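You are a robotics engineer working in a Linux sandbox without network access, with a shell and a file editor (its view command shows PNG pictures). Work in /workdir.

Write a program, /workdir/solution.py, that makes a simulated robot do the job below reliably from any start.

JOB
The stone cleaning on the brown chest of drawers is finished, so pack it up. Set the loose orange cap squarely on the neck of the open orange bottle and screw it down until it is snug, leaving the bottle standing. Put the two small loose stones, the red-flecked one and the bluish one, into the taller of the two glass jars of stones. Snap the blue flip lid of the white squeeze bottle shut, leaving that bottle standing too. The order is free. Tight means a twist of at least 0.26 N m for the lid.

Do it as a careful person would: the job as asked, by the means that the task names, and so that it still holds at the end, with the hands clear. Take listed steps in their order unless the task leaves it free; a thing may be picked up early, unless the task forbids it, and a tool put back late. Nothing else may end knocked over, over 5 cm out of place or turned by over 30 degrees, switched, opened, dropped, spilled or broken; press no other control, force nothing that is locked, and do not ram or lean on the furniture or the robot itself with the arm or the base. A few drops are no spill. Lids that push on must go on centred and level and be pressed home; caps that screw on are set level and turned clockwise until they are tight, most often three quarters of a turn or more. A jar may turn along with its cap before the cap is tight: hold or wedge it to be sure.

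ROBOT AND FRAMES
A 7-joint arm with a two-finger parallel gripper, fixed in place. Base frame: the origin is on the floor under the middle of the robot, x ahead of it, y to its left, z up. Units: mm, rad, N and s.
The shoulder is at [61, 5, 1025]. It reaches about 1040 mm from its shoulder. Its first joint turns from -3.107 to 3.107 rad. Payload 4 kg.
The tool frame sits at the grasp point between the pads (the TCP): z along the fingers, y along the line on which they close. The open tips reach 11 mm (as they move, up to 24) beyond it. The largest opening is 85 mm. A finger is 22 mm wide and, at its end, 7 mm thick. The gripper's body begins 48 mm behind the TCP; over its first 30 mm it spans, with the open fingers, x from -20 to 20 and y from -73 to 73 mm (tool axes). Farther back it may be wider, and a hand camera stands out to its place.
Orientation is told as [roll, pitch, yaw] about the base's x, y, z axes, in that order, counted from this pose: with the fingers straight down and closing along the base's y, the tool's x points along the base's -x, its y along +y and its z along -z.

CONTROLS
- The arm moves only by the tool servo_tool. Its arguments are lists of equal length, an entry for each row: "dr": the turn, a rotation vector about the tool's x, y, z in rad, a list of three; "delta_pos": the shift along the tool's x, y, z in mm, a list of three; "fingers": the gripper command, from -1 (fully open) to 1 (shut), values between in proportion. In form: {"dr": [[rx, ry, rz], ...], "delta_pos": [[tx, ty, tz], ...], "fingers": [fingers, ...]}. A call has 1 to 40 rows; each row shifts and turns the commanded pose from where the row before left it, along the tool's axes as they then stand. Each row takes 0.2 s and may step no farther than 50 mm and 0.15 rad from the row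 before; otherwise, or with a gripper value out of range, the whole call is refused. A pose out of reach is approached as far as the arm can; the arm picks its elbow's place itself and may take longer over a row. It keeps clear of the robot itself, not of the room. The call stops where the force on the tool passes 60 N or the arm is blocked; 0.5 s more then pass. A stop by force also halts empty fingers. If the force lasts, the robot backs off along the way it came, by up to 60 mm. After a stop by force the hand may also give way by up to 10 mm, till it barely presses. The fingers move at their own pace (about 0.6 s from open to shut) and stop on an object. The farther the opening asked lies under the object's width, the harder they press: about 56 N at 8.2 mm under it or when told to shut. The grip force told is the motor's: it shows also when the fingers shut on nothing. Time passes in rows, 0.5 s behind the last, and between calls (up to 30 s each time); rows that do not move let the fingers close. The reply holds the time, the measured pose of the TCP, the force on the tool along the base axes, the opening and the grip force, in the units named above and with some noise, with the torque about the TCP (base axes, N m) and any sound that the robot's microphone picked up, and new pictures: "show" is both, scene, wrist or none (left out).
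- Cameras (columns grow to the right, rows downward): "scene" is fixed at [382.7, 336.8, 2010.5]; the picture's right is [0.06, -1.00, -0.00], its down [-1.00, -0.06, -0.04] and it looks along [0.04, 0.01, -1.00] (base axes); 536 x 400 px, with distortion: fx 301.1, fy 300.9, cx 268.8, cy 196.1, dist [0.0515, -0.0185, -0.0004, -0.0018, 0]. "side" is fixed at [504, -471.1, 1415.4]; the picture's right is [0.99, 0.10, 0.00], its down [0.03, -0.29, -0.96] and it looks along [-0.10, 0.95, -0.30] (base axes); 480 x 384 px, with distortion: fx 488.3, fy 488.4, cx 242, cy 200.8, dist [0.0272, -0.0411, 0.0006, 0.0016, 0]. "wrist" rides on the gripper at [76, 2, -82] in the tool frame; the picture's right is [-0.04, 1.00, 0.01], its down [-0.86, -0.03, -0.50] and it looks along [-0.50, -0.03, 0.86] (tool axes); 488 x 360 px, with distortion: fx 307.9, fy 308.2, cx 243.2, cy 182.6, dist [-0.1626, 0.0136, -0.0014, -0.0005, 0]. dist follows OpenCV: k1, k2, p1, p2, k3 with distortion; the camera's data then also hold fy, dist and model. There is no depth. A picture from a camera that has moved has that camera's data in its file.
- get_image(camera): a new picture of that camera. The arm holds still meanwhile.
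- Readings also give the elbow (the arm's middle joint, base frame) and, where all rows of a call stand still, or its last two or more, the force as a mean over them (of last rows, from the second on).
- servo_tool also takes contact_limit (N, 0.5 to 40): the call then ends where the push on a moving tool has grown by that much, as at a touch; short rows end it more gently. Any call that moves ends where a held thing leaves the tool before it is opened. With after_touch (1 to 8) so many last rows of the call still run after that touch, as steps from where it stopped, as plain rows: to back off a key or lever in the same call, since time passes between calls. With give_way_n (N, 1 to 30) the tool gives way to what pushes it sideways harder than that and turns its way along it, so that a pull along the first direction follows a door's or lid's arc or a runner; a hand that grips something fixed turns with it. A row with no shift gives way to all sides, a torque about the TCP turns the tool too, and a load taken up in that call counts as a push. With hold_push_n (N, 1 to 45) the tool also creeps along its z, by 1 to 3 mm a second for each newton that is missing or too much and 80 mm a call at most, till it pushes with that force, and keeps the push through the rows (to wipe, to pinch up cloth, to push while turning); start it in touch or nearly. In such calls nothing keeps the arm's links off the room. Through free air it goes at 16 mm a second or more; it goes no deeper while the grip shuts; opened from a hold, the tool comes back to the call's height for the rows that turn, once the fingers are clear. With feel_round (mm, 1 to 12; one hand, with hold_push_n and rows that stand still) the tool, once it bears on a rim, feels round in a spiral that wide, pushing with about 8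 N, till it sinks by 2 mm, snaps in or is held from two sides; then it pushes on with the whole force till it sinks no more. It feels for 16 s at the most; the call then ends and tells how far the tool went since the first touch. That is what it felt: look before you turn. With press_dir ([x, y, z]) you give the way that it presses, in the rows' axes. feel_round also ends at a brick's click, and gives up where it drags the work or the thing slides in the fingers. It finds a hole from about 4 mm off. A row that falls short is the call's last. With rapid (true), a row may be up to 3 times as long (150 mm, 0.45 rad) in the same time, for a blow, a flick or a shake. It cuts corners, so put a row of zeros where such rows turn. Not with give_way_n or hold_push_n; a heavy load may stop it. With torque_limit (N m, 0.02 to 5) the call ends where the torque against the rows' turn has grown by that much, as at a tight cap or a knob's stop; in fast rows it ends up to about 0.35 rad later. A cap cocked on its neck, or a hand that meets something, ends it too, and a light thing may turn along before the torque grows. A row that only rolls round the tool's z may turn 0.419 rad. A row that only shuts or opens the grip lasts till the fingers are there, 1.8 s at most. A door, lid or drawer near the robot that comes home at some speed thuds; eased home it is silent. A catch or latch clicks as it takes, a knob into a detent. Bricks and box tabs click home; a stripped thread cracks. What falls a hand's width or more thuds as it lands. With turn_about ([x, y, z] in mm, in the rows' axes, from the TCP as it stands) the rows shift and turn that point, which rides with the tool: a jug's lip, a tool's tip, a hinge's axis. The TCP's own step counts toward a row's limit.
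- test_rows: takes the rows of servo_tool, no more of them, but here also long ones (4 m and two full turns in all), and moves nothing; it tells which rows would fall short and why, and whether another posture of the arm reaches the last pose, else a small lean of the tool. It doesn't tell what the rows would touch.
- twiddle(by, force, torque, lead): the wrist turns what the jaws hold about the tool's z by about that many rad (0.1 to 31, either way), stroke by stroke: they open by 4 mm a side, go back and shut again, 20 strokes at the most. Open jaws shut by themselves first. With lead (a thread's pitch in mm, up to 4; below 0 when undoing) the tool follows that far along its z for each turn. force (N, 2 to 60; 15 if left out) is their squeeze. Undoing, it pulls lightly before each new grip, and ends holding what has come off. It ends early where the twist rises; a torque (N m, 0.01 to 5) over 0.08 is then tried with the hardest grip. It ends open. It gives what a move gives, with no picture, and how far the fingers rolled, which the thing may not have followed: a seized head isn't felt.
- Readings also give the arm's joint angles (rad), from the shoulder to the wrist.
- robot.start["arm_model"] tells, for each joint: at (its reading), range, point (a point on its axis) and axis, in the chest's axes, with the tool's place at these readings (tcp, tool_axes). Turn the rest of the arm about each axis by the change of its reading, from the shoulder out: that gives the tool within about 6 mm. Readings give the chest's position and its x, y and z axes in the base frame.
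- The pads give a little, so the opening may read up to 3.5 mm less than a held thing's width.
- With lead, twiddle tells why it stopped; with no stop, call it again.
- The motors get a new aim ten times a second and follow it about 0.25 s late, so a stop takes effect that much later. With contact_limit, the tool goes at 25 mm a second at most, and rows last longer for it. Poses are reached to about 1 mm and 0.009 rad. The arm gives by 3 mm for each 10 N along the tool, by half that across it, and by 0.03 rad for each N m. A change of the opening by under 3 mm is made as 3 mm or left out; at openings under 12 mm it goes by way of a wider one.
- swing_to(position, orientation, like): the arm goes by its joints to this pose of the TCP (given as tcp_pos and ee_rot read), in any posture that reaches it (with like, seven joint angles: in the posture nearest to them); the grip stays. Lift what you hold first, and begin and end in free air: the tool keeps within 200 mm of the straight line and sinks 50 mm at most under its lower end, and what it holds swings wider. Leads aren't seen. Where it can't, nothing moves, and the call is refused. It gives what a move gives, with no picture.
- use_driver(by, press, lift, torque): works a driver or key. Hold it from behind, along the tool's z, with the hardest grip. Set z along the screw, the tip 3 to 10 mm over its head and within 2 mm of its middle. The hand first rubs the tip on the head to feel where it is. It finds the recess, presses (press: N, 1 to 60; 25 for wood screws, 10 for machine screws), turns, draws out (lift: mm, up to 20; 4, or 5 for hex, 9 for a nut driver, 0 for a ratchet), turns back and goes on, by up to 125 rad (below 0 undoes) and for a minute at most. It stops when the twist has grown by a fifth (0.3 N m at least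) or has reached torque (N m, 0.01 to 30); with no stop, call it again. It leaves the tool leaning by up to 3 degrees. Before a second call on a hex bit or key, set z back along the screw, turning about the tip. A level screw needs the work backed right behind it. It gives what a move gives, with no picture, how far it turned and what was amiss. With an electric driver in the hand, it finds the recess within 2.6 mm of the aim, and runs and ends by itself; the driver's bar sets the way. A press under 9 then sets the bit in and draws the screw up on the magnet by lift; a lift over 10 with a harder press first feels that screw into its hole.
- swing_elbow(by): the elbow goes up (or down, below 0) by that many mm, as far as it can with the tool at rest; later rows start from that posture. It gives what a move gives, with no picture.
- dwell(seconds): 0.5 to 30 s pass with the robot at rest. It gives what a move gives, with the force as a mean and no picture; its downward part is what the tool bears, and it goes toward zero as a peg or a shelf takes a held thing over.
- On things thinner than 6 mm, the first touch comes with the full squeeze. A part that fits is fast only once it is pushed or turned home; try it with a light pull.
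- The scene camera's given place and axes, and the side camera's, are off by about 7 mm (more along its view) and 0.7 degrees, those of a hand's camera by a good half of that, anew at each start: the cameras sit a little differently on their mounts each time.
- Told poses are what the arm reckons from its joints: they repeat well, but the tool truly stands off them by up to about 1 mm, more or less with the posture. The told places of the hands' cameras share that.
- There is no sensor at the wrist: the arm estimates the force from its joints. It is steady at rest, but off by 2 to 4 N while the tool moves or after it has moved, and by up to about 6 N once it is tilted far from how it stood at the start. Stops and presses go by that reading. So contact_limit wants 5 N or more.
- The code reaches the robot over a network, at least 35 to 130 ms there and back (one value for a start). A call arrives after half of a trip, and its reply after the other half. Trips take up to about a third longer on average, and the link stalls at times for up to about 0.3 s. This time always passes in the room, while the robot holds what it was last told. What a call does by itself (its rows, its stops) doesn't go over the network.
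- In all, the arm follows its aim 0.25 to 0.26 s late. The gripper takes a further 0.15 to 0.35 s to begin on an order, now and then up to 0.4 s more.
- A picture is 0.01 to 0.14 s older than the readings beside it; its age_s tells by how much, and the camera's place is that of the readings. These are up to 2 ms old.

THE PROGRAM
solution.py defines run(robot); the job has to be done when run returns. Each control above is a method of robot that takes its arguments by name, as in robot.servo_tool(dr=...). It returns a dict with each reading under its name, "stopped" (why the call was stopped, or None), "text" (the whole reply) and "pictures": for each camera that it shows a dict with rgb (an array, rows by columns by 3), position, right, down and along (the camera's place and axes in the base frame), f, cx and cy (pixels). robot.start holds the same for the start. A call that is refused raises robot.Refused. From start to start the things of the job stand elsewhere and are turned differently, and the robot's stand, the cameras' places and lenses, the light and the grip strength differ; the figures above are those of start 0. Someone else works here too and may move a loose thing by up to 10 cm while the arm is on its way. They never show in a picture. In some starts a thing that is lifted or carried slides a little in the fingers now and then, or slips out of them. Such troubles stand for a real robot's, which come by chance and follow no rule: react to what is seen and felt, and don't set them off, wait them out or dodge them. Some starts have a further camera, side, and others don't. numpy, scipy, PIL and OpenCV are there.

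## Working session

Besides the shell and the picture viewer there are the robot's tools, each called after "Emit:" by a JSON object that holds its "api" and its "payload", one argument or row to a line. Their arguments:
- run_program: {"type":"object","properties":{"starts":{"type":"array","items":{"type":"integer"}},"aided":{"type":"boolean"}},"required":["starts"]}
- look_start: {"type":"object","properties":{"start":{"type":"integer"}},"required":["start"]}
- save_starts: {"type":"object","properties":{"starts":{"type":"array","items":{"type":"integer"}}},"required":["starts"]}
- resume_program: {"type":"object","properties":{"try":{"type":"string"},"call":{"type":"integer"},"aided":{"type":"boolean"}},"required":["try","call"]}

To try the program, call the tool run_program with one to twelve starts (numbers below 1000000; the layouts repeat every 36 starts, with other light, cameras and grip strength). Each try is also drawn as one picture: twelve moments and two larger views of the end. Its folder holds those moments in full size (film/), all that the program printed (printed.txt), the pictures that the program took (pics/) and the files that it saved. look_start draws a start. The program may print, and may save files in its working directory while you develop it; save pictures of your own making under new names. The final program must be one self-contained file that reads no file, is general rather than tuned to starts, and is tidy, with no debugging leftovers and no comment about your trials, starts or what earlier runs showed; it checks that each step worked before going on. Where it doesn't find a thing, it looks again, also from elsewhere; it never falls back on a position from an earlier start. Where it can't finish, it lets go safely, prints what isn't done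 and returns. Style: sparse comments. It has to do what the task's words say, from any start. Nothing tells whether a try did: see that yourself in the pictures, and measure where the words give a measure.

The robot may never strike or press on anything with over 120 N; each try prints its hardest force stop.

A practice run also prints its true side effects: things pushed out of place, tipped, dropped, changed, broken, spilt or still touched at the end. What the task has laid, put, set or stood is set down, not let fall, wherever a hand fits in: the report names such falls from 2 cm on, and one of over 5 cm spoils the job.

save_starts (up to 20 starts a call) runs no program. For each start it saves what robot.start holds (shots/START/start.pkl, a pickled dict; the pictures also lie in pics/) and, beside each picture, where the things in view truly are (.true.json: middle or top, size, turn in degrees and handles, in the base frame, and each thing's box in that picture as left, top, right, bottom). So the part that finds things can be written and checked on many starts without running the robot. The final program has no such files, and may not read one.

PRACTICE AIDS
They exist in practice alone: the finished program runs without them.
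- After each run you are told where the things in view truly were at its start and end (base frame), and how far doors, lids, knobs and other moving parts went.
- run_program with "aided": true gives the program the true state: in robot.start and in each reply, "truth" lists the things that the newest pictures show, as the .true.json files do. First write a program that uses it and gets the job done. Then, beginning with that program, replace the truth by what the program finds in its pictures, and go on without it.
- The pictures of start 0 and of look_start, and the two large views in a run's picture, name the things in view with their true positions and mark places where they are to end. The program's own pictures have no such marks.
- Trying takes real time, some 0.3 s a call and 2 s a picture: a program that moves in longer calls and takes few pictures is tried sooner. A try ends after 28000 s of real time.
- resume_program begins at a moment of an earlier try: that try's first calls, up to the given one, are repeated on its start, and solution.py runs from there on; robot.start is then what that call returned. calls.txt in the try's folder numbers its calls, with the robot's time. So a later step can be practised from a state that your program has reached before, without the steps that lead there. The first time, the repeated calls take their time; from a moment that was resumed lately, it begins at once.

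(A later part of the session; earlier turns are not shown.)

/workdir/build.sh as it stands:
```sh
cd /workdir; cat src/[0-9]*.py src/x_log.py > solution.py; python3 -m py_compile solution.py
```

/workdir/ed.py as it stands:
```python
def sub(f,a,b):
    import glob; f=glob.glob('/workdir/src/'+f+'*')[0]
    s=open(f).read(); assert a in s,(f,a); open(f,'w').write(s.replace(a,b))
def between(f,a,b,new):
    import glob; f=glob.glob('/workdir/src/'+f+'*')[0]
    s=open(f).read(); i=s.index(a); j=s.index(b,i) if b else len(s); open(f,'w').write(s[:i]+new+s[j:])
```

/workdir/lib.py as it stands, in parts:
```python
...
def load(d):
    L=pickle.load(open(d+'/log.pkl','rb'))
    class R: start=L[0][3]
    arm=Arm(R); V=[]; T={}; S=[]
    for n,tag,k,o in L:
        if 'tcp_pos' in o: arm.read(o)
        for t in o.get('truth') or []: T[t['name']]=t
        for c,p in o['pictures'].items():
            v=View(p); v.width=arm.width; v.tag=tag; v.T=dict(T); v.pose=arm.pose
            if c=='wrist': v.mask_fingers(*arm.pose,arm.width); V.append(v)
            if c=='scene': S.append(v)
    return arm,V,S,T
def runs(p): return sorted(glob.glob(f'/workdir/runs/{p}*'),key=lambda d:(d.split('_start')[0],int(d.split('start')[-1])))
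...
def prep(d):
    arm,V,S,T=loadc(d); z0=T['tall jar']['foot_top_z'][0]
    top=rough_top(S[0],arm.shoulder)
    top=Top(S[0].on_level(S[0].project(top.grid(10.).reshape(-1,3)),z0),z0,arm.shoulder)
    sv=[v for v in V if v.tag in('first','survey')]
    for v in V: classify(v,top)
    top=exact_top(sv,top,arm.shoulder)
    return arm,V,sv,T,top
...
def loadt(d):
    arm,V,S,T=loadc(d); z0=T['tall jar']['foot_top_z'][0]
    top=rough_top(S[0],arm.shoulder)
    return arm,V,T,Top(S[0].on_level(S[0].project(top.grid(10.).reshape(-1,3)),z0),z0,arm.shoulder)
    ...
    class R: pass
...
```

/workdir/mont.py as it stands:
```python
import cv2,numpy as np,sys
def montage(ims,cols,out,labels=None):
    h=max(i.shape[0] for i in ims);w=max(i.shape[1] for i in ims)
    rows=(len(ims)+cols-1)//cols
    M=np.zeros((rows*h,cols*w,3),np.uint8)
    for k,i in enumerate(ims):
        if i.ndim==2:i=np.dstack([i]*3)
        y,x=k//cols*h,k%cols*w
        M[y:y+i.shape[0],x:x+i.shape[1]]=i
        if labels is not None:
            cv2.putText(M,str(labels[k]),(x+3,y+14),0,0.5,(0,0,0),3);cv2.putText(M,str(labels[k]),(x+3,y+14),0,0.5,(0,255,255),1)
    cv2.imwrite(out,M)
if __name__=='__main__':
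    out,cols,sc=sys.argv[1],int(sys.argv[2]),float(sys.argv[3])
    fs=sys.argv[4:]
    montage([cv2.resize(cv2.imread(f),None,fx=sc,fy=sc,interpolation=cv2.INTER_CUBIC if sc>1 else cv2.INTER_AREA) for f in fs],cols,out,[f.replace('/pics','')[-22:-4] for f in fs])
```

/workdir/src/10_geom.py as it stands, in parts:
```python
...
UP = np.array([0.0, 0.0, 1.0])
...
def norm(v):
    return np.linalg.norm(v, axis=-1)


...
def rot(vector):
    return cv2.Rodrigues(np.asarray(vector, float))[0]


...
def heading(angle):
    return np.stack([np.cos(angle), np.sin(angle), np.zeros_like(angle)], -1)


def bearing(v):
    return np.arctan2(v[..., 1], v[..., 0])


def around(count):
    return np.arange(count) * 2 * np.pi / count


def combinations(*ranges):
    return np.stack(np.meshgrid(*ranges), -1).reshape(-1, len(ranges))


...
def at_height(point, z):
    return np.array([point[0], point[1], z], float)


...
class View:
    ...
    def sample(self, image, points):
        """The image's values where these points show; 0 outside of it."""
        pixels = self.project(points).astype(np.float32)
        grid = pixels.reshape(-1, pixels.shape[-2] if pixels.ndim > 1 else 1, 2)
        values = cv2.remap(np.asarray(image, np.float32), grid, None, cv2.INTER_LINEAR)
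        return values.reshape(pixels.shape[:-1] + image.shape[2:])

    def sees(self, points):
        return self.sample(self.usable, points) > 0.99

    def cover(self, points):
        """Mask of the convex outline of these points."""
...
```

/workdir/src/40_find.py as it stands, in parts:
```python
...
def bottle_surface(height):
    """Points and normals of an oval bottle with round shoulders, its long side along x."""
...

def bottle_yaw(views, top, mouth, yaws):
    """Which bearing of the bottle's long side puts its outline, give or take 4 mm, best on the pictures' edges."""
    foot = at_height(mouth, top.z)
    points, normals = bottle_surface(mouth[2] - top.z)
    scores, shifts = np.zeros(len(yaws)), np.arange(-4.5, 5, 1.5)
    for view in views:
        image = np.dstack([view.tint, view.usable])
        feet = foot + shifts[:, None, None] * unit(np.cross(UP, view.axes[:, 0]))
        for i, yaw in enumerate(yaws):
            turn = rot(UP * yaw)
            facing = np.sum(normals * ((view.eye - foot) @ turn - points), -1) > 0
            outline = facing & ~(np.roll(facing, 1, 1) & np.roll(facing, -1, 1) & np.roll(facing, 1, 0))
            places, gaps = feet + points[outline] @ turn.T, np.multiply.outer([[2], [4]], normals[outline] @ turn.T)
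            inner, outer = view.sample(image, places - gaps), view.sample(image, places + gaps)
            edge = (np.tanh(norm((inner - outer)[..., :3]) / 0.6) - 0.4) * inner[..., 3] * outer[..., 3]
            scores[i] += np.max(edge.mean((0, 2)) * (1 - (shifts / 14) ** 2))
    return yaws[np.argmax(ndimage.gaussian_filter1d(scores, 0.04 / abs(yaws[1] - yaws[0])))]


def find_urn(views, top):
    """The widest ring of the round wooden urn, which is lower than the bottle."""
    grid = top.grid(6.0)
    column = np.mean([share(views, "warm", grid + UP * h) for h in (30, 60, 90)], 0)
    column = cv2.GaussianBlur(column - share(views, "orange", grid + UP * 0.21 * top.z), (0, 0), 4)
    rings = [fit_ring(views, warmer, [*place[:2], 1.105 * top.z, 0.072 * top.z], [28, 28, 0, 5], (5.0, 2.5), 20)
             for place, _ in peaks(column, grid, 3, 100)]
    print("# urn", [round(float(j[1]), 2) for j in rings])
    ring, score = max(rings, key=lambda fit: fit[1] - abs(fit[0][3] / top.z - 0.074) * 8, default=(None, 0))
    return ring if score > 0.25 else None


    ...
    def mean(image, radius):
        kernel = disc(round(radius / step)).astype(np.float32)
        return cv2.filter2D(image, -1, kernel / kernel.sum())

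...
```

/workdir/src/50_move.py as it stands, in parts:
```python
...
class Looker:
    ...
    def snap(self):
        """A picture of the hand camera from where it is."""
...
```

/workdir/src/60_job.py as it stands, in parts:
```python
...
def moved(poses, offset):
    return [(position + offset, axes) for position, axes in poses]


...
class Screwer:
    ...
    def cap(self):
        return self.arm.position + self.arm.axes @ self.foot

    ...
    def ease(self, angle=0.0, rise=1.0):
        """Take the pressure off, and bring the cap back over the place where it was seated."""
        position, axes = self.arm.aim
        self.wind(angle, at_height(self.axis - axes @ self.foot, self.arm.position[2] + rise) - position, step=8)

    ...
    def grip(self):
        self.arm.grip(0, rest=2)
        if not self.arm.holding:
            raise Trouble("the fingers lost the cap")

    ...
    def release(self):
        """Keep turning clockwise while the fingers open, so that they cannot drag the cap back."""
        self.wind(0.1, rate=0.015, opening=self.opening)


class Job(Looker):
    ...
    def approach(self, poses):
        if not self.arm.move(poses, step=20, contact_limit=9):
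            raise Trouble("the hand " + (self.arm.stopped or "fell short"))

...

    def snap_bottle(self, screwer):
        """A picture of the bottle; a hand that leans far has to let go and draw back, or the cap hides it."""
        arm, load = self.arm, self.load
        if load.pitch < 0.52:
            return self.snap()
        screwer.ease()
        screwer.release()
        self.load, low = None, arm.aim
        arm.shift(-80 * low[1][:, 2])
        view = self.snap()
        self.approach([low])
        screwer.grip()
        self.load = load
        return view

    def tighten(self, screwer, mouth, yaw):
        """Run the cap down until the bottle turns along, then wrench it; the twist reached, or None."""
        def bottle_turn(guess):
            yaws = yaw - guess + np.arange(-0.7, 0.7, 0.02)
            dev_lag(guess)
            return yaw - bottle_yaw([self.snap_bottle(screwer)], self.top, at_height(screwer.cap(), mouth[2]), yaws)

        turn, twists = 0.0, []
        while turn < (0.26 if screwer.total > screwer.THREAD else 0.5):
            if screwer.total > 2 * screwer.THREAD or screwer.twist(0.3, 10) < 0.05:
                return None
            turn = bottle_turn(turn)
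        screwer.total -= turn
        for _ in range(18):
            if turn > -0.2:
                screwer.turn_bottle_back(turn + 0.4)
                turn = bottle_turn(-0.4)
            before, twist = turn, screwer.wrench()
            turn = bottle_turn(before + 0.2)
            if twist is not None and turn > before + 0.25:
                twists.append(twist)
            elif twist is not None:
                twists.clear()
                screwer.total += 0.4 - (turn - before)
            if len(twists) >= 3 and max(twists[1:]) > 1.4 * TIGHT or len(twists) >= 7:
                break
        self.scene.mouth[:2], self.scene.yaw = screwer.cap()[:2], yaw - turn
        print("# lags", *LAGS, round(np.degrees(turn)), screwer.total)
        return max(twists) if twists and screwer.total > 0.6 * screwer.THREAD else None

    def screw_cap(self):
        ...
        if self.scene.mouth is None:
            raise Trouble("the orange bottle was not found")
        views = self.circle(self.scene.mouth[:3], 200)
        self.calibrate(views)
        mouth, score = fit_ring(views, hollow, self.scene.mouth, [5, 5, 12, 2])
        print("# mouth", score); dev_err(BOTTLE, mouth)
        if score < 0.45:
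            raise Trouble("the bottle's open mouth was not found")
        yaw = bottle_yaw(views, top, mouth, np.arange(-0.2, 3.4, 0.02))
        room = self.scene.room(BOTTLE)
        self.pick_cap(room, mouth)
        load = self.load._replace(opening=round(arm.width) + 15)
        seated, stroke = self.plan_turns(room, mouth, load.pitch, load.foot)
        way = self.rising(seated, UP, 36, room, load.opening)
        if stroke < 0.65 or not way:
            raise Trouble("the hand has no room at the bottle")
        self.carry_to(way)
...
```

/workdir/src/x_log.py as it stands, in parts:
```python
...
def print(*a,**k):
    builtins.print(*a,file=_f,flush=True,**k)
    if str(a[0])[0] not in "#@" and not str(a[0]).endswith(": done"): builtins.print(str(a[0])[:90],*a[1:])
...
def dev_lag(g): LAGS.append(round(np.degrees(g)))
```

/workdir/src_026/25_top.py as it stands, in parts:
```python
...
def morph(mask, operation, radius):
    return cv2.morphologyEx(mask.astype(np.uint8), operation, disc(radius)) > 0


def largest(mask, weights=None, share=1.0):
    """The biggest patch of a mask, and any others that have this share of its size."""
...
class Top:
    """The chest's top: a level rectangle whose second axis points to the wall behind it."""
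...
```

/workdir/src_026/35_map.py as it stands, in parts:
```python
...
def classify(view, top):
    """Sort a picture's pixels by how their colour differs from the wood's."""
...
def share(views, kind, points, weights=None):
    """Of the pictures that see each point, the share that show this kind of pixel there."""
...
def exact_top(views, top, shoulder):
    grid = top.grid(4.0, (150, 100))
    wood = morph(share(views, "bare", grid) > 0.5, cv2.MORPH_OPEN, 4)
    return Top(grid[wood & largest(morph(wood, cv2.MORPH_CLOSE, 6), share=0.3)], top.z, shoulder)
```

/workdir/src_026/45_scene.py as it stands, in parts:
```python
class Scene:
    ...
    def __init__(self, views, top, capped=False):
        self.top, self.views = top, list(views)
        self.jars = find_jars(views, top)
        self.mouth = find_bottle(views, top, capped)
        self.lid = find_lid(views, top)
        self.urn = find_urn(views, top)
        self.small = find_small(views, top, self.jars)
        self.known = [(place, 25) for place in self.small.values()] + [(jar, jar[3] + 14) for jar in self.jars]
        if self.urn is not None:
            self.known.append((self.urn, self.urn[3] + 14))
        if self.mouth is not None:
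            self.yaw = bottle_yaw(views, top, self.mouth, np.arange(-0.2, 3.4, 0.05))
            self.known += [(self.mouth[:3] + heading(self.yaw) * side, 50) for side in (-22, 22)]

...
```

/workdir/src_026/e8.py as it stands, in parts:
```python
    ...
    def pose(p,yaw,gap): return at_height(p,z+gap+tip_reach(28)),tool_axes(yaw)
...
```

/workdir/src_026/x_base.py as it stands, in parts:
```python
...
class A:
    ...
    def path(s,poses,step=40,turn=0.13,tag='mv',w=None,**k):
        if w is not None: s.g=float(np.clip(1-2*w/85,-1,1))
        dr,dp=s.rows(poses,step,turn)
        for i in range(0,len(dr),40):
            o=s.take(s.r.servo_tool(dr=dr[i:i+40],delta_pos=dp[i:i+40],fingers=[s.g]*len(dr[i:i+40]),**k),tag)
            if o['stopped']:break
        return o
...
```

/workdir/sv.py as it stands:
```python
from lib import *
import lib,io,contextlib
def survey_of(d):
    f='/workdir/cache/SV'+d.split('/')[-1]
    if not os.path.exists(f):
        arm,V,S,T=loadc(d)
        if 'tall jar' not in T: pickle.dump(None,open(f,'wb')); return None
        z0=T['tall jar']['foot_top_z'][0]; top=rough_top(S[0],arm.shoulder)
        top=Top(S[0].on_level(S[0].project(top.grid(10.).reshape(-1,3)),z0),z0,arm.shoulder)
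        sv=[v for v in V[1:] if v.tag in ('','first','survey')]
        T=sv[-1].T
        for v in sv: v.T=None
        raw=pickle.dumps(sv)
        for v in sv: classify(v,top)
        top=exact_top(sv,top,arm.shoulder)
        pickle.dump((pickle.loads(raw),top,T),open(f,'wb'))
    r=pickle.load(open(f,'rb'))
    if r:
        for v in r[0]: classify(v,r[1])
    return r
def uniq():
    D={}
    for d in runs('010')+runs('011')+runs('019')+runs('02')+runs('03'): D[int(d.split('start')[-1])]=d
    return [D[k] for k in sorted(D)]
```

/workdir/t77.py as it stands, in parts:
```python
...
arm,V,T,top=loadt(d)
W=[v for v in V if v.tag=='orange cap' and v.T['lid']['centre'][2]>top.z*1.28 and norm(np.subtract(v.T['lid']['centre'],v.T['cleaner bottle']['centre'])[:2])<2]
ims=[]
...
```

```bash
cd /workdir && python3 - <<'E'
from ed import *
between('40','def bottle_yaw(','def find_urn(','''def fit_bottle(views, top, mouth, yaws, shifts=np.zeros((1, 3))):
    """Which bearing of the bottle's long side, and which shift, put its outline best on the pictures' edges."""
    foot = at_height(mouth, top.z)
    points, normals = bottle_surface(mouth[2] - top.z)
    scores = np.zeros((len(yaws), len(shifts)))
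    for view in views:
        image = np.dstack([view.tint, view.usable])
        for i, yaw in enumerate(yaws):
            turn = rot(UP * yaw)
            facing = np.sum(normals * ((view.eye - foot) @ turn - points), -1) > 0
            outline = facing & ~(np.roll(facing, 1, 1) & np.roll(facing, -1, 1) & np.roll(facing, 1, 0))
            places = foot + shifts[:, None, None] + points[outline] @ turn.T
            gaps = np.multiply.outer([2, 4], normals[outline] @ turn.T)
            inner, outer = view.sample(image, places - gaps), view.sample(image, places + gaps)
            edge = (np.tanh(norm((inner - outer)[..., :3]) / 0.6) - 0.4) * inner[..., 3] * outer[..., 3]
            scores[i] += edge.mean((1, 2)) * (1 - 0.1 * (norm(shifts) / max(shifts.max(), 4.5)) ** 2)
    best = np.argmax(ndimage.gaussian_filter1d(scores.max(1), 0.04 / abs(yaws[1] - yaws[0])))
    return yaws[best], shifts[np.argmax(scores[best])]


''')
sub('45','self.yaw = bottle_yaw(','self.yaw, _ = fit_bottle(')
sub('60','yaw = bottle_yaw(views, top, mouth,','yaw, _ = fit_bottle(views, top, mouth,')
between('60','    def snap_bottle(','    def tighten(','''    def bottle_yaw(self, screwer, level, yaws):
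        """Look how the bottle is turned; a hand that leans far has to let go and draw back, or the cap hides it."""
        arm, load, steps = self.arm, self.load, np.arange(-9, 10, 1.5)
        if load.pitch < 0.52:
            slips = np.outer(steps[3:-3], heading(bearing(arm.axes[:, 0])))
            return fit_bottle([self.snap()], self.top, at_height(screwer.cap(), level), yaws, slips)[0]
        screwer.ease()
        screwer.release()
        self.load, low = None, arm.aim
        arm.shift(-80 * low[1][:, 2])
        yaw, shift = fit_bottle([self.snap()], self.top, at_height(screwer.axis, level), yaws,
                                combinations(steps, steps, [0]))
        screwer.axis += shift
        self.approach(moved([low], shift))
        screwer.grip()
        self.load = load
        return yaw

''')
sub('60','''            yaws = yaw - guess + np.arange(-0.7, 0.7, 0.02)
            dev_lag(guess)
            return yaw - bottle_yaw([self.snap_bottle(screwer)], self.top, at_height(screwer.cap(), mouth[2]), yaws)
''','''            dev_lag(guess)
            return yaw - self.bottle_yaw(screwer, mouth[2], yaw - guess + np.arange(-0.7, 0.7, 0.02))
''')
E
cat > t79.py <<'E'
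from lib import *
rng=np.random.default_rng(1); steps=np.arange(-9,10,1.5)
for d in runs('020')+runs('021')+runs('022')+runs('023')+runs('024')+runs('025')+runs('026')+runs('03'):
    if not os.path.exists(d+'/log.pkl'): continue
    arm,V,T,top=loadt(d)
    W=[v for v in V if 'lid' in v.T and 'cleaner bottle' in v.T and v.tag.startswith(('orange cap','cap')) and 0<v.T['cleaner bottle']['foot_top_z'][1]-v.T['lid']['foot_top_z'][0]<30 and norm(np.subtract(v.T['lid']['centre'],v.T['cleaner bottle']['centre'])[:2])<8 and norm(v.pose[0]-v.T['lid']['centre'])<115]
    if len(W)<6: continue
    pitch=np.arcsin(W[0].pose[1][2,0])
    if abs(pitch)<.12: continue
    E=[];P=[]
    for v in W[1::3]:
        classify(v,top); b=v.T['cleaner bottle']; y=np.radians(b['yaw']); c=np.array(v.T['lid']['centre']); m=at_height(c,b['foot_top_z'][1]-15)
        if norm(v.pose[0]-c)>60:
            off=rng.uniform(-8,8,3)*[1,1,0]; t=time.time()
            e,s=fit_bottle([v],top,m+off,y+np.arange(-.7,.7,.02),combinations(steps,steps,[0])); P.append(((off+s)@rot(UP*bearing(v.pose[1][:,0])))[:2]); t=time.time()-t
        else:
            ring=heading(around(16))*(v.width/2+1.5); v.usable&=~v.cover(c+np.vstack([ring-13*UP,ring+15*UP]))
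            e,s=fit_bottle([v],top,m,y+np.arange(-.7,.7,.02),np.outer(steps[3:-3],heading(bearing(v.pose[1][:,0]))))
        E.append(round(np.degrees(y-e)))
    print(d[14:],'%.2f'%pitch,E,*([np.mean(P,0),np.abs(P).max(0),'%.1fs'%t] if P else []),flush=True)
E
timeout 570 python3 t79.py
```

```text
020_start1 -0.20 [-1, 1, -1, 0, -5, 0, 0] [-1.7 -0.5] [1.7 0.5] 0.4s
020_start11 -0.50 [5, 1, 2, -2, 5, 0, 2]
020_start3614 -0.30 [-1, 1, -1, 8, -3, 6, -3]
021_start1 -0.15 [0, -2, -1, -2, -1, 0, -2]
021_start4 0.65 [7, -2, -2, 2, -1, -1, -2, 1, -1] [-0.2  0.2] [0.2 0.2] 0.3s
021_start9 -0.14 [-1, 2, -5, 1, -1, 0, 0]
021_start13 -0.50 [-2, 0, -5, 1, -1, 2, 3]
021_start15 -0.19 [0, -2, -1, 3, 1, -2, -3]
022_start4 0.55 [3, 0, 0, -1, 0, -1, -5]
022_start9 -0.15 [6, 1, -2, 6, 5, -5]
022_start13 -0.35 [1, 1, 1, 3, -2, 0, 1]
023_start9 -0.15 [2, -1, -2, -3, 2, 0, 6]
023_start12 -0.15 [0, -1, 1, -1, -3, -1, 0]
023_start18 -0.35 [-5, 3, 2, -2, -5, 1, 2]
023_start40 0.55 [-2, -2, -2, -2, -39, 28]Traceback (most recent call last):
  File "/workdir/t79.py", line 5, in <module>
    arm,V,T,top=loadt(d)
                ~~~~~^^^
  File "/workdir/lib.py", line 50, in loadt
    arm,V,S,T=loadc(d); z0=T['tall jar']['foot_top_z'][0]
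                           ~^^^^^^^^^^^^
KeyError: 'tall jar'
```

```bash
cd /workdir && sed -i "s/^for d in .*/for d in runs('025')+runs('026')+runs('03'):/" t79.py && timeout 570 python3 t79.py; python3 - <<'E'
from ed import *
sub('60','load.pitch < 0.52','load.pitch < 0.42')
E
```

```text
025_start37 -0.15 [1, 1, -1, 1, -5, -1, 2]
025_start51 -0.15 [2, 3, 1, 2, 1, 2, 2]
026_start49 -0.35 [-1, 2, -2, -1, -1, -3, 1]
026_start50 -0.25 [1, 1, 2, 0, -6, 0, -1]
026_start51 -0.15 [1, 1, 3, 1, 1, 1, 5]
030_start1 -0.15 [0, 0, -1, 0, -2, -2, -3, 1, 1]
030_start18 -0.34 [0, 2, 5, 0, 0, 3, 5, 2, -11]
030_start40 0.55 [0, 0, 0, 0, 0, 0, -1, -1] [ 1.4 -0.8] [2.1 1.7] 0.4s
030_start50 -0.15 [0, -1, 5, 1, 2, 0, -1, 0]
032_start122 -0.16 [0, 2, -3, 1, -5, -1, -1, -3, 1]
033_start112 0.55 [0, 0, 0, -1, 0, 0, 0, -1, 0, -1, 0] [-0.1 -0.2] [1.  1.2] 0.4s
033_start122 -0.15 [0, 0, -1, 1, -5, -1, -1, -2]
033_start148 0.55 [-1, 0, 0, 0, -1, 0, -1, 0] [1.  0.3] [1.8 0.9] 0.3s
```

```bash
cd /workdir && cat > t80.py <<'E'
from sv import *
d='/workdir/runs/033_start148'
views,top,T=survey_of(d); print(top.half,top.centre)
grid = top.grid(4.0, (150, 100))
s=share(views, "bare", grid)
wood = morph(s > 0.5, cv2.MORPH_OPEN, 4)
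w2=wood & largest(morph(wood, cv2.MORPH_CLOSE, 6), share=0.3)
rgb=np.nanmedian([np.where(v.sees(grid)[...,None],v.sample(v.rgb,grid),np.nan) for v in views],0)
im=np.vstack([np.nan_to_num(rgb)[...,::-1].swapaxes(0,1),(np.dstack([s,wood*.7,w2*.7])*255).swapaxes(0,1)])
cv2.imwrite('v.png',cv2.resize(im.astype(np.uint8),None,fx=3,fy=3))
E
python3 t80.py 2>&1 | grep -v Warn
```

```text
  rgb=np.nanmedian([np.where(v.sees(grid)[...,None],v.sample(v.rgb,grid),np.nan) for v in views],0)
[494. 220.] [507.4 256.5 862. ]
```

View /workdir/v.png

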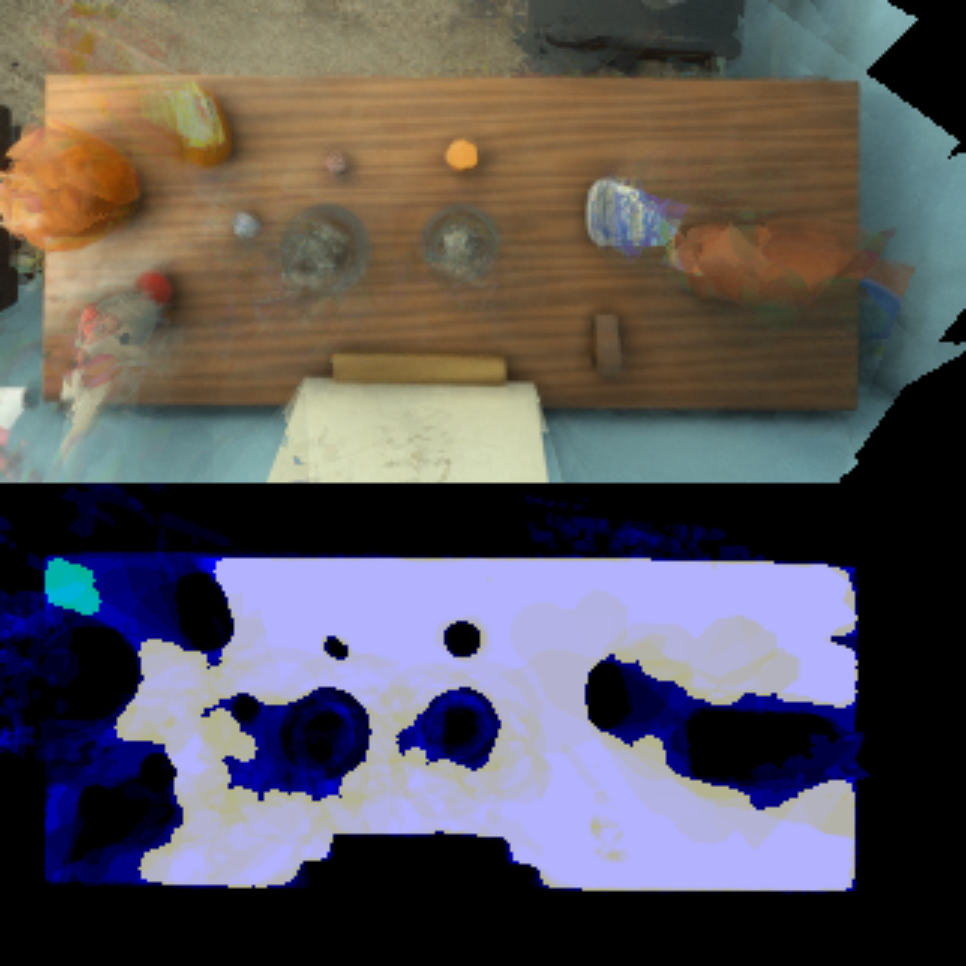

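```bash
cd /workdir && cat > t81.py <<'E'
from sv import *
for d in uniq():
    r=survey_of(d)
    if not r: continue
    views,top,T=r
    grid = top.grid(4.0, (150, 100)); s=share(views,"bare",grid); wood = morph(s > 0.5, cv2.MORPH_OPEN, 4); R=[]
    for th in (.5,.35,.25):
        t=Top(grid[wood & largest(morph(morph(s>th,cv2.MORPH_OPEN,4), cv2.MORPH_CLOSE, 6), share=0.3)],top.z,np.array([60,0,1000.]))
        R.append((t.half/top.z*[1/.627,1/.254]*100).round().astype(int))
    if np.abs(np.array(R)-100).max()>1: print(d[23:],*R,flush=True)
E
timeout 570 python3 t81.py
```

```text
3 [97 98] [97 98] [97 98]
4 [ 95 100] [100 100] [100 100]
5 [102 102] [102 102] [102 102]
8 [102 102] [102 102] [102 102]
10 [101 102] [101 102] [101 102]
13 [101 102] [101 102] [101 102]
18 [102 101] [102 101] [102 101]
39 [97 99] [97 99] [97 99]
41 [102 100] [102 100] [102 100]
44 [102 102] [102 102] [102 102]
46 [101 102] [101 102] [101 102]
49 [101 102] [101 102] [101 102]Traceback (most recent call last):
  File "/workdir/t81.py", line 3, in <module>
    r=survey_of(d)
  File "/workdir/sv.py", line 6, in survey_of
    arm,V,S,T=loadc(d)
              ~~~~~^^^
  File "/workdir/lib.py", line 22, in loadc
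    arm,V,S,T=load(d)
              ~~~~^^^
  File "/workdir/lib.py", line 6, in load
    L=pickle.load(open(d+'/log.pkl','rb'))
                  ~~~~^^^^^^^^^^^^^^^^^^^
FileNotFoundError: [Errno 2] No such file or directory: '/workdir/runs/031_start109/log.pkl'
```

```bash
cd /workdir && sed -i "s/+runs('03'): D\[/+runs('03')+runs('04'):\n        if os.path.exists(d+'\/log.pkl'): D[/" sv.py && sed -i "s/^for d in uniq():/for d in [d for d in uniq() if int(d.split('start')[-1])>50]:/" t81.py && timeout 570 python3 t81.py
```

```text
148 [ 91 100] [100 100] [100 100]
3614 [101 102] [101 102] [101 102]
50408 [102 101] [102 101] [102 101]
```

```bash
cd /workdir && python3 - <<'E'
from ed import *
between('35','def exact_top(',None,'''def exact_top(views, top, shoulder):
    grid = top.grid(4.0, (150, 100))
    bare = share(views, "bare", grid)
    whole = largest(morph(morph(bare > 0.3, cv2.MORPH_OPEN, 4), cv2.MORPH_CLOSE, 6), share=0.3)
    return Top(grid[whole & morph(bare > 0.5, cv2.MORPH_OPEN, 4)], top.z, shoulder)


''')
E
sh build.sh; rm -rf src_034; cp -r src src_034
```

```text
(no output)
```

Emit:
{"api": "run_program", "payload": {
  "starts": [112,184,155,157,159,153,163,160],
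  "aided": true
}}

```text
start 112: the program ran to its end; ended at 782 s after 465 calls; force stops 0; side effects: none; picture: runs/034_start112/film.png
truly, at the start (base frame, mm): cleaner bottle middle [387.0, 639.0, 995.0], turned 158.0 degrees; jasper stone middle [421.0, 458.0, 873.0], turned 108.0 degrees; tall jar middle [534.0, 467.0, 988.0], turned -167.0 degrees; sodalite stone middle [507.0, 573.0, 873.0], turned -5.0 degrees; cream cleanser flip lid middle [454.0, 56.0, 1096.0], turned to 145.3 degrees (shut 0.0, open 150.0); cream cleanser middle [457.0, 99.0, 974.0], turned 176.0 degrees; field stone middle [514.0, 287.0, 971.0], turned 82.0 degrees; baseball glove middle [505.0, -98.0, 947.0], turned 176.0 degrees; field stone middle [512.0, 287.0, 941.0], turned -145.0 degrees; short jar middle [511.0, 288.0, 953.0], turned -166.0 degrees; model car middle [628.0, 87.0, 874.0], turned 176.0 degrees; field stone middle [509.0, 289.0, 911.0], turned 34.0 degrees; field stone middle [511.0, 290.0, 881.0], turned -140.0 degrees; lid middle [397.0, 293.0, 875.0], turned 173.0 degrees; mounted sketch middle [703.0, 328.0, 1032.0], turned -93.0 degrees; field stone middle [535.0, 469.0, 1031.0], turned -45.0 degrees
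truly, at the end (base frame, mm): cleaner bottle middle [390.0, 643.0, 995.0], turned 152.0 degrees; jasper stone middle [560.0, 504.0, 877.0], turned -41.0 degrees; tall jar middle [535.0, 467.0, 988.0], turned -167.0 degrees; sodalite stone middle [499.0, 497.0, 880.0], turned -128.0 degrees; cream cleanser flip lid middle [457.0, 99.0, 1091.0], turned to -0.0 degrees (shut 0.0, open 150.0); cream cleanser middle [457.0, 99.0, 974.0], turned 176.0 degrees; field stone middle [514.0, 287.0, 971.0], turned 82.0 degrees; field stone middle [512.0, 287.0, 941.0], turned -145.0 degrees; short jar middle [511.0, 288.0, 953.0], turned -166.0 degrees; baseball glove middle [505.0, -98.0, 947.0], turned 176.0 degrees; field stone middle [509.0, 289.0, 911.0], turned 34.0 degrees; field stone middle [511.0, 290.0, 881.0], turned -140.0 degrees; model car middle [628.0, 87.0, 874.0], turned 176.0 degrees; mounted sketch middle [703.0, 328.0, 1032.0], turned -93.0 degrees; field stone middle [535.0, 468.0, 1031.0], turned -45.0 degrees; field stone middle [533.0, 462.0, 1001.0], turned -9.0 degrees
truly, parts that move: cream cleanser flip lid turns from 0 (shut) to 150 (open) degrees: 145.3 at the start, -0 to 145.3 on the way, -0 at the end; corner chest top drawer slides from 0 (shut) to 322 (open) mm: 0 at the start, 0 to 0 on the way, 0 at the end

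start 184: the program ran to its end; ended at 1382 s after 752 calls; force stops 0; side effects: none; picture: runs/034_start184/film.png
truly, at the start (base frame, mm): cleaner bottle middle [387.0, 639.0, 995.0], turned 158.0 degrees; jasper stone middle [421.0, 458.0, 873.0], turned 108.0 degrees; tall jar middle [534.0, 467.0, 988.0], turned -167.0 degrees; sodalite stone middle [507.0, 573.0, 873.0], turned -5.0 degrees; cream cleanser flip lid middle [454.0, 56.0, 1096.0], turned to 145.3 degrees (shut 0.0, open 150.0); cream cleanser middle [457.0, 99.0, 974.0], turned 176.0 degrees; field stone middle [514.0, 287.0, 971.0], turned 82.0 degrees; baseball glove middle [505.0, -98.0, 947.0], turned 176.0 degrees; field stone middle [512.0, 287.0, 941.0], turned -145.0 degrees; short jar middle [511.0, 288.0, 953.0], turned -166.0 degrees; model car middle [628.0, 87.0, 874.0], turned 176.0 degrees; field stone middle [509.0, 289.0, 911.0], turned 34.0 degrees; field stone middle [511.0, 290.0, 881.0], turned -140.0 degrees; lid middle [397.0, 293.0, 875.0], turned 173.0 degrees; mounted sketch middle [703.0, 328.0, 1032.0], turned -93.0 degrees; field stone middle [535.0, 469.0, 1031.0], turned -45.0 degrees
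truly, at the end (base frame, mm): cleaner bottle middle [390.0, 644.0, 995.0], turned 153.0 degrees; jasper stone middle [506.0, 426.0, 880.0], turned -40.0 degrees; tall jar middle [533.0, 466.0, 988.0], turned -167.0 degrees; sodalite stone middle [491.0, 478.0, 878.0], turned -66.0 degrees; cream cleanser flip lid middle [454.0, 56.0, 1094.0], turned to 150.0 degrees (shut 0.0, open 150.0); cream cleanser middle [457.0, 99.0, 974.0], turned 176.0 degrees; field stone middle [514.0, 287.0, 971.0], turned 82.0 degrees; baseball glove middle [505.0, -98.0, 947.0], turned 176.0 degrees; field stone middle [512.0, 287.0, 941.0], turned -145.0 degrees; short jar middle [511.0, 288.0, 953.0], turned -166.0 degrees; field stone middle [509.0, 289.0, 911.0], turned 34.0 degrees; model car middle [628.0, 87.0, 874.0], turned 176.0 degrees; field stone middle [511.0, 290.0, 881.0], turned -140.0 degrees; mounted sketch middle [703.0, 328.0, 1032.0], turned -93.0 degrees; field stone middle [536.0, 470.0, 1031.0], turned -45.0 degrees; field stone middle [534.0, 465.0, 1001.0], turned -10.0 degrees
truly, parts that move: cream cleanser flip lid turns from 0 (shut) to 150 (open) degrees: 145.3 at the start, 145.3 to 150 on the way, 150 at the end; corner chest top drawer slides from 0 (shut) to 322 (open) mm: 0 at the start, 0 to 0 on the way, 0 at the end
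flip lid: the lid did not click
flip lid: the lid did not click
flip lid: the lid did not click
flip lid: the lid did not click
flip lid: the lid did not click
flip lid: the lid did not click
flip lid: NOT done

start 155: the program ran to its end; ended at 503 s after 302 calls; force stops 0; side effects: none; picture: runs/034_start155/film.png
truly, at the start (base frame, mm): cleaner bottle middle [406.0, -624.0, 892.0], turned 8.0 degrees; jasper stone middle [238.0, -575.0, 782.0], turned -122.0 degrees; tall jar middle [382.0, -501.0, 886.0], turned 174.0 degrees; sodalite stone middle [351.0, -371.0, 782.0], turned 111.0 degrees; cream cleanser flip lid middle [247.0, -856.0, 974.0], turned to 123.6 degrees (shut 0.0, open 150.0); wooden urn middle [329.0, -242.0, 868.0], turned 175.0 degrees; field stone middle [383.0, -499.0, 925.0], turned -64.0 degrees; field stone middle [379.0, -503.0, 898.0], turned -28.0 degrees; sock rabbit middle [489.0, -320.0, 901.0], turned -115.0 degrees; field stone middle [384.0, -501.0, 871.0], turned -115.0 degrees
truly, at the end (base frame, mm): cleaner bottle middle [406.0, -628.0, 892.0], turned 5.0 degrees; jasper stone middle [389.0, -539.0, 786.0], turned 33.0 degrees; tall jar middle [382.0, -501.0, 886.0], turned 174.0 degrees; sodalite stone middle [421.0, -501.0, 788.0], turned 84.0 degrees; cream cleanser flip lid middle [256.0, -826.0, 964.0], turned to -0.0 degrees (shut 0.0, open 150.0); cream cleanser middle [256.0, -826.0, 866.0], turned 163.0 degrees; lid middle [406.0, -628.0, 1004.0], turned -22.0 degrees; field stone middle [356.0, -730.0, 871.0], turned 14.0 degrees; field stone middle [355.0, -728.0, 844.0], turned 147.0 degrees; short jar middle [357.0, -727.0, 854.0], turned 125.0 degrees; field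 stone middle [356.0, -725.0, 817.0], turned -35.0 degrees; field stone middle [358.0, -727.0, 789.0], turned 151.0 degrees; field stone middle [376.0, -494.0, 925.0], turned -67.0 degrees; field stone middle [376.0, -501.0, 898.0], turned -28.0 degrees; baseball glove middle [358.0, -1033.0, 845.0], turned 175.0 degrees; field stone middle [383.0, -500.0, 871.0], turned -115.0 degrees
truly, parts that move: cream cleanser flip lid turns from 0 (shut) to 150 (open) degrees: 123.6 at the start, -0 to 123.6 on the way, -0 at the end; corner chest top drawer slides from 0 (shut) to 291 (open) mm: 0 at the start, 0 to 0 on the way, 0 at the end; piano key c eight slides from 0 (shut) to 10 (open) mm: -0 at the start, -0 to -0 on the way, -0 at the end

start 157: the program ran to its end; ended at 475 s after 267 calls; force stops 0; side effects: none; picture: runs/034_start157/film.png
truly, at the start (base frame, mm): cleaner bottle middle [313.0, -204.0, 870.0], turned 19.0 degrees; jasper stone middle [346.0, 55.0, 763.0], turned -86.0 degrees; tall jar middle [465.0, -63.0, 864.0], turned -178.0 degrees; sodalite stone middle [573.0, 11.0, 762.0], turned -159.0 degrees; cream cleanser flip lid middle [421.0, -466.0, 956.0], turned to 113.1 degrees (shut 0.0, open 150.0); field stone middle [466.0, -62.0, 902.0], turned -57.0 degrees; field stone middle [463.0, -66.0, 875.0], turned -21.0 degrees; field stone middle [468.0, -63.0, 849.0], turned -108.0 degrees; field stone middle [460.0, -64.0, 822.0], turned -170.0 degrees; field stone middle [465.0, -65.0, 796.0], turned 178.0 degrees; sock rabbit middle [559.0, 119.0, 875.0], turned -166.0 degrees; wooden urn middle [376.0, 149.0, 840.0], turned -172.0 degrees; field stone middle [466.0, -64.0, 769.0], turned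 44.0 degrees; mounted sketch middle [592.0, -220.0, 889.0], turned -78.0 degrees; field stone middle [465.0, -332.0, 849.0], turned 15.0 degrees
truly, at the end (base frame, mm): cleaner bottle middle [314.0, -203.0, 870.0], turned 18.0 degrees; jasper stone middle [477.0, -52.0, 925.0], turned 28.0 degrees; tall jar middle [465.0, -64.0, 864.0], turned -178.0 degrees; sodalite stone middle [486.0, -95.0, 766.0], turned 170.0 degrees; cream cleanser flip lid middle [421.0, -437.0, 944.0], turned to -0.0 degrees (shut 0.0, open 150.0); cream cleanser middle [421.0, -437.0, 846.0], turned -179.0 degrees; field stone middle [465.0, -332.0, 849.0], turned 15.0 degrees; field stone middle [464.0, -330.0, 822.0], turned 148.0 degrees; short jar middle [466.0, -329.0, 833.0], turned 127.0 degrees; lid middle [314.0, -203.0, 979.0], turned 156.0 degrees; field stone middle [465.0, -328.0, 796.0], turned -33.0 degrees; baseball glove middle [477.0, -607.0, 827.0], turned -179.0 degrees; field stone middle [467.0, -329.0, 769.0], turned 153.0 degrees; model car middle [573.0, -438.0, 766.0], turned -179.0 degrees; mounted sketch middle [592.0, -220.0, 889.0], turned -78.0 degrees; field stone middle [466.0, -61.0, 902.0], turned -57.0 degrees
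truly, parts that move: cream cleanser flip lid turns from 0 (shut) to 150 (open) degrees: 113.1 at the start, -0 to 113.1 on the way, -0 at the end; piano key c eight slides from 0 (shut) to 9 (open) mm: -0 at the start, -0 to -0 on the way, -0 at the end; piano key a sharp seven slides from 0 (shut) to 9 (open) mm: -0 at the start, -0 to -0 on the way, -0 at the end; corner chest top drawer slides from 0 (shut) to 284 (open) mm: 0 at the start, 0 to 0 on the way, 0 at the end; piano key b seven slides from 0 (shut) to 9 (open) mm: -0 at the start, -0 to -0 on the way, -0 at the end

start 159: the program ran to its end; ended at 500 s after 266 calls; force stops 0; side effects: none; picture: runs/034_start159/film.png
truly, at the start (base frame, mm): cleaner bottle middle [423.0, -36.0, 1007.0], turned -13.0 degrees; jasper stone middle [387.0, 79.0, 885.0], turned -64.0 degrees; tall jar middle [584.0, 137.0, 1000.0], turned 168.0 degrees; sodalite stone middle [771.0, 204.0, 884.0], turned -164.0 degrees; cream cleanser flip lid middle [500.0, -304.0, 1102.0], turned to 124.4 degrees (shut 0.0, open 150.0); field stone middle [566.0, -83.0, 983.0], turned 29.0 degrees; field stone middle [566.0, -81.0, 953.0], turned 162.0 degrees; short jar middle [567.0, -80.0, 965.0], turned 141.0 degrees; lid middle [463.0, -135.0, 886.0], turned 173.0 degrees; field stone middle [566.0, -78.0, 923.0], turned -19.0 degrees; field stone middle [586.0, 139.0, 1044.0], turned -70.0 degrees; field stone middle [580.0, 134.0, 1013.0], turned -35.0 degrees; cream cleanser middle [502.0, -268.0, 979.0], turned 176.0 degrees; field stone middle [568.0, -79.0, 893.0], turned 167.0 degrees; field stone middle [587.0, 137.0, 983.0], turned -122.0 degrees; field stone middle [578.0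, 138.0, 953.0], turned 176.0 degrees
truly, at the end (base frame, mm): cleaner bottle middle [421.0, -35.0, 1007.0], turned -11.0 degrees; jasper stone middle [545.0, 118.0, 1017.0], turned -99.0 degrees; tall jar middle [584.0, 137.0, 1000.0], turned 168.0 degrees; sodalite stone middle [609.0, 97.0, 892.0], turned -160.0 degrees; cream cleanser flip lid middle [503.0, -268.0, 1091.0], turned to -0.0 degrees (shut 0.0, open 150.0); lid middle [421.0, -35.0, 1132.0], turned 144.0 degrees; cream cleanser middle [503.0, -268.0, 979.0], turned 176.0 degrees; field stone middle [566.0, -83.0, 983.0], turned 29.0 degrees; field stone middle [566.0, -81.0, 953.0], turned 162.0 degrees; short jar middle [567.0, -80.0, 965.0], turned 141.0 degrees; field stone middle [566.0, -78.0, 923.0], turned -19.0 degrees; baseball glove middle [550.0, -466.0, 961.0], turned 176.0 degrees; field stone middle [568.0, -79.0, 893.0], turned 167.0 degrees; model car middle [675.0, -280.0, 886.0], turned 176.0 degrees; mounted sketch middle [737.0, -14.0, 1031.0], turned -100.0 degrees; field stone middle [591.0, 140.0, 1044.0], turned -70.0 degrees
truly, parts that move: cream cleanser flip lid turns from 0 (shut) to 150 (open) degrees: 124.4 at the start, -0 to 124.4 on the way, -0 at the end; corner chest top drawer slides from 0 (shut) to 324 (open) mm: 0 at the start, 0 to 0 on the way, 0 at the end

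start 153: the program ran to its end; ended at 480 s after 264 calls; force stops 0; side effects: none; picture: runs/034_start153/film.png
truly, at the start (base frame, mm): cleaner bottle middle [309.0, 334.0, 885.0], turned -26.0 degrees; jasper stone middle [375.0, 216.0, 777.0], turned -155.0 degrees; tall jar middle [458.0, 313.0, 879.0], turned 168.0 degrees; sodalite stone middle [423.0, 418.0, 777.0], turned 80.0 degrees; cream cleanser flip lid middle [416.0, -66.0, 991.0], turned to 103.9 degrees (shut 0.0, open 150.0); field stone middle [459.0, 315.0, 917.0], turned -70.0 degrees; field stone middle [455.0, 311.0, 890.0], turned -35.0 degrees; field stone middle [425.0, 99.0, 864.0], turned 12.0 degrees; field stone middle [425.0, 100.0, 837.0], turned 145.0 degrees; field stone middle [460.0, 313.0, 864.0], turned -122.0 degrees; short jar middle [426.0, 101.0, 848.0], turned 124.0 degrees; field stone middle [453.0, 314.0, 837.0], turned 176.0 degrees; field stone middle [426.0, 103.0, 811.0], turned -36.0 degrees; mounted sketch middle [587.0, 160.0, 914.0], turned -90.0 degrees; cream cleanser middle [417.0, -38.0, 869.0], turned 179.0 degrees; lid middle [309.0, 109.0, 779.0], turned 174.0 degrees
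truly, at the end (base frame, mm): cleaner bottle middle [311.0, 332.0, 885.0], turned -25.0 degrees; jasper stone middle [421.0, 308.0, 782.0], turned 79.0 degrees; tall jar middle [458.0, 313.0, 879.0], turned 168.0 degrees; sodalite stone middle [445.0, 277.0, 777.0], turned 162.0 degrees; cream cleanser flip lid middle [417.0, -37.0, 976.0], turned to -0.0 degrees (shut 0.0, open 150.0); cream cleanser middle [417.0, -38.0, 869.0], turned 179.0 degrees; field stone middle [425.0, 99.0, 864.0], turned 12.0 degrees; field stone middle [425.0, 100.0, 837.0], turned 145.0 degrees; short jar middle [426.0, 101.0, 848.0], turned 124.0 degrees; field stone middle [426.0, 103.0, 811.0], turned -36.0 degrees; baseball glove middle [467.0, -209.0, 844.0], turned 179.0 degrees; mounted sketch middle [587.0, 160.0, 914.0], turned -90.0 degrees; field stone middle [427.0, 101.0, 784.0], turned 150.0 degrees; model car middle [568.0, -41.0, 778.0], turned 179.0 degrees; lid middle [311.0, 332.0, 994.0], turned -7.0 degrees; field stone middle [459.0, 314.0, 917.0], turned -71.0 degrees
truly, parts that move: cream cleanser flip lid turns from 0 (shut) to 150 (open) degrees: 103.9 at the start, 0 to 103.9 on the way, -0 at the end; corner chest top drawer slides from 0 (shut) to 284 (open) mm: 0 at the start, 0 to 0 on the way, 0 at the end

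start 163: the program ran to its end; ended at 522 s after 279 calls; force stops 0; side effects: none; picture: runs/034_start163/film.png
truly, at the start (base frame, mm): cleaner bottle middle [289.0, 414.0, 970.0], turned -171.0 degrees; jasper stone middle [360.0, 594.0, 852.0], turned 148.0 degrees; tall jar middle [437.0, 454.0, 964.0], turned -162.0 degrees; sodalite stone middle [302.0, 532.0, 852.0], turned -33.0 degrees; cream cleanser flip lid middle [402.0, 38.0, 1056.0], turned to 146.0 degrees (shut 0.0, open 150.0); field stone middle [445.0, 248.0, 947.0], turned 68.0 degrees; cream cleanser middle [402.0, 77.0, 944.0], turned -180.0 degrees; field stone middle [444.0, 249.0, 918.0], turned -159.0 degrees; short jar middle [444.0, 251.0, 930.0], turned 180.0 degrees; field stone middle [438.0, 456.0, 1006.0], turned -41.0 degrees; field stone middle [442.0, 252.0, 889.0], turned 20.0 degrees; field stone middle [436.0, 450.0, 977.0], turned -5.0 degrees; lid middle [299.0, 180.0, 854.0], turned 178.0 degrees; mounted sketch middle [584.0, 357.0, 998.0], turned -102.0 degrees; field stone middle [444.0, 252.0, 860.0], turned -154.0 degrees; field stone middle [440.0, 455.0, 947.0], turned -92.0 degrees
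truly, at the end (base frame, mm): cleaner bottle middle [287.0, 412.0, 970.0], turned -168.0 degrees; jasper stone middle [477.0, 475.0, 856.0], turned 110.0 degrees; tall jar middle [439.0, 454.0, 964.0], turned -162.0 degrees; sodalite stone middle [471.0, 427.0, 857.0], turned 68.0 degrees; cream cleanser flip lid middle [402.0, 38.0, 1056.0], turned to 146.0 degrees (shut 0.0, open 150.0); cream cleanser middle [402.0, 77.0, 944.0], turned -180.0 degrees; field stone middle [445.0, 248.0, 947.0], turned 68.0 degrees; baseball glove middle [463.0, -110.0, 923.0], turned -180.0 degrees; short jar middle [444.0, 251.0, 930.0], turned 180.0 degrees; lid middle [287.0, 412.0, 1091.0], turned -37.0 degrees; field stone middle [442.0, 252.0, 889.0], turned 20.0 degrees; field stone middle [444.0, 252.0, 860.0], turned -154.0 degrees; model car middle [569.0, 78.0, 854.0], turned -180.0 degrees; mounted sketch middle [584.0, 357.0, 998.0], turned -102.0 degrees
truly, parts that move: cream cleanser flip lid turns from 0 (shut) to 150 (open) degrees: 146 at the start, 146 to 146 on the way, 146 at the end; corner chest top drawer slides from 0 (shut) to 313 (open) mm: 0 at the start, 0 to 0 on the way, 0 at the end
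flip lid: the flip lid is no longer where it was seen
flip lid: too few pictures
flip lid: too few pictures
flip lid: too few pictures
flip lid: too few pictures
flip lid: too few pictures
flip lid: NOT done

start 160: the program ran to its end; ended at 454 s after 251 calls; force stops 0; side effects: none; picture: runs/034_start160/film.png
truly, at the start (base frame, mm): cleaner bottle middle [599.0, -73.0, 955.0], turned 54.0 degrees; jasper stone middle [431.0, 11.0, 838.0], turned -86.0 degrees; tall jar middle [584.0, 134.0, 948.0], turned -115.0 degrees; sodalite stone middle [543.0, -27.0, 837.0], turned 76.0 degrees; cream cleanser flip lid middle [863.0, -207.0, 1066.0], turned to 122.9 degrees (shut 0.0, open 150.0); field stone middle [583.0, 136.0, 990.0], turned 7.0 degrees; field stone middle [586.0, 130.0, 961.0], turned 42.0 degrees; field stone middle [585.0, 137.0, 932.0], turned -45.0 degrees; wooden urn middle [366.0, 192.0, 926.0], turned -163.0 degrees; field stone middle [582.0, 129.0, 903.0], turned -107.0 degrees
truly, at the end (base frame, mm): cleaner bottle middle [599.0, -72.0, 955.0], turned 53.0 degrees; jasper stone middle [599.0, 90.0, 911.0], turned 154.0 degrees; tall jar middle [584.0, 134.0, 948.0], turned -115.0 degrees; sodalite stone middle [578.0, 141.0, 1015.0], turned 40.0 degrees; cream cleanser flip lid middle [836.0, -181.0, 1054.0], turned to -0.0 degrees (shut 0.0, open 150.0); lid middle [599.0, -72.0, 1074.0], turned -163.0 degrees; cream cleanser middle [836.0, -182.0, 938.0], turned -133.0 degrees; field stone middle [808.0, -47.0, 932.0], turned 101.0 degrees; field stone middle [806.0, -47.0, 903.0], turned -126.0 degrees; short jar middle [805.0, -46.0, 915.0], turned -147.0 degrees; field stone middle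 [803.0, -46.0, 874.0], turned 53.0 degrees; field stone middle [805.0, -45.0, 845.0], turned -121.0 degrees; baseball glove middle [1012.0, -266.0, 906.0], turned -133.0 degrees; model car middle [950.0, -61.0, 839.0], turned -133.0 degrees; mounted sketch middle [790.0, 146.0, 970.0], turned -49.0 degrees; field stone middle [583.0, 136.0, 990.0], turned 7.0 degrees
truly, parts that move: cream cleanser flip lid turns from 0 (shut) to 150 (open) degrees: 122.9 at the start, -0 to 122.9 on the way, -0 at the end; corner chest top drawer slides from 0 (shut) to 310 (open) mm: 0 at the start, 0 to 0 on the way, 0 at the end
```

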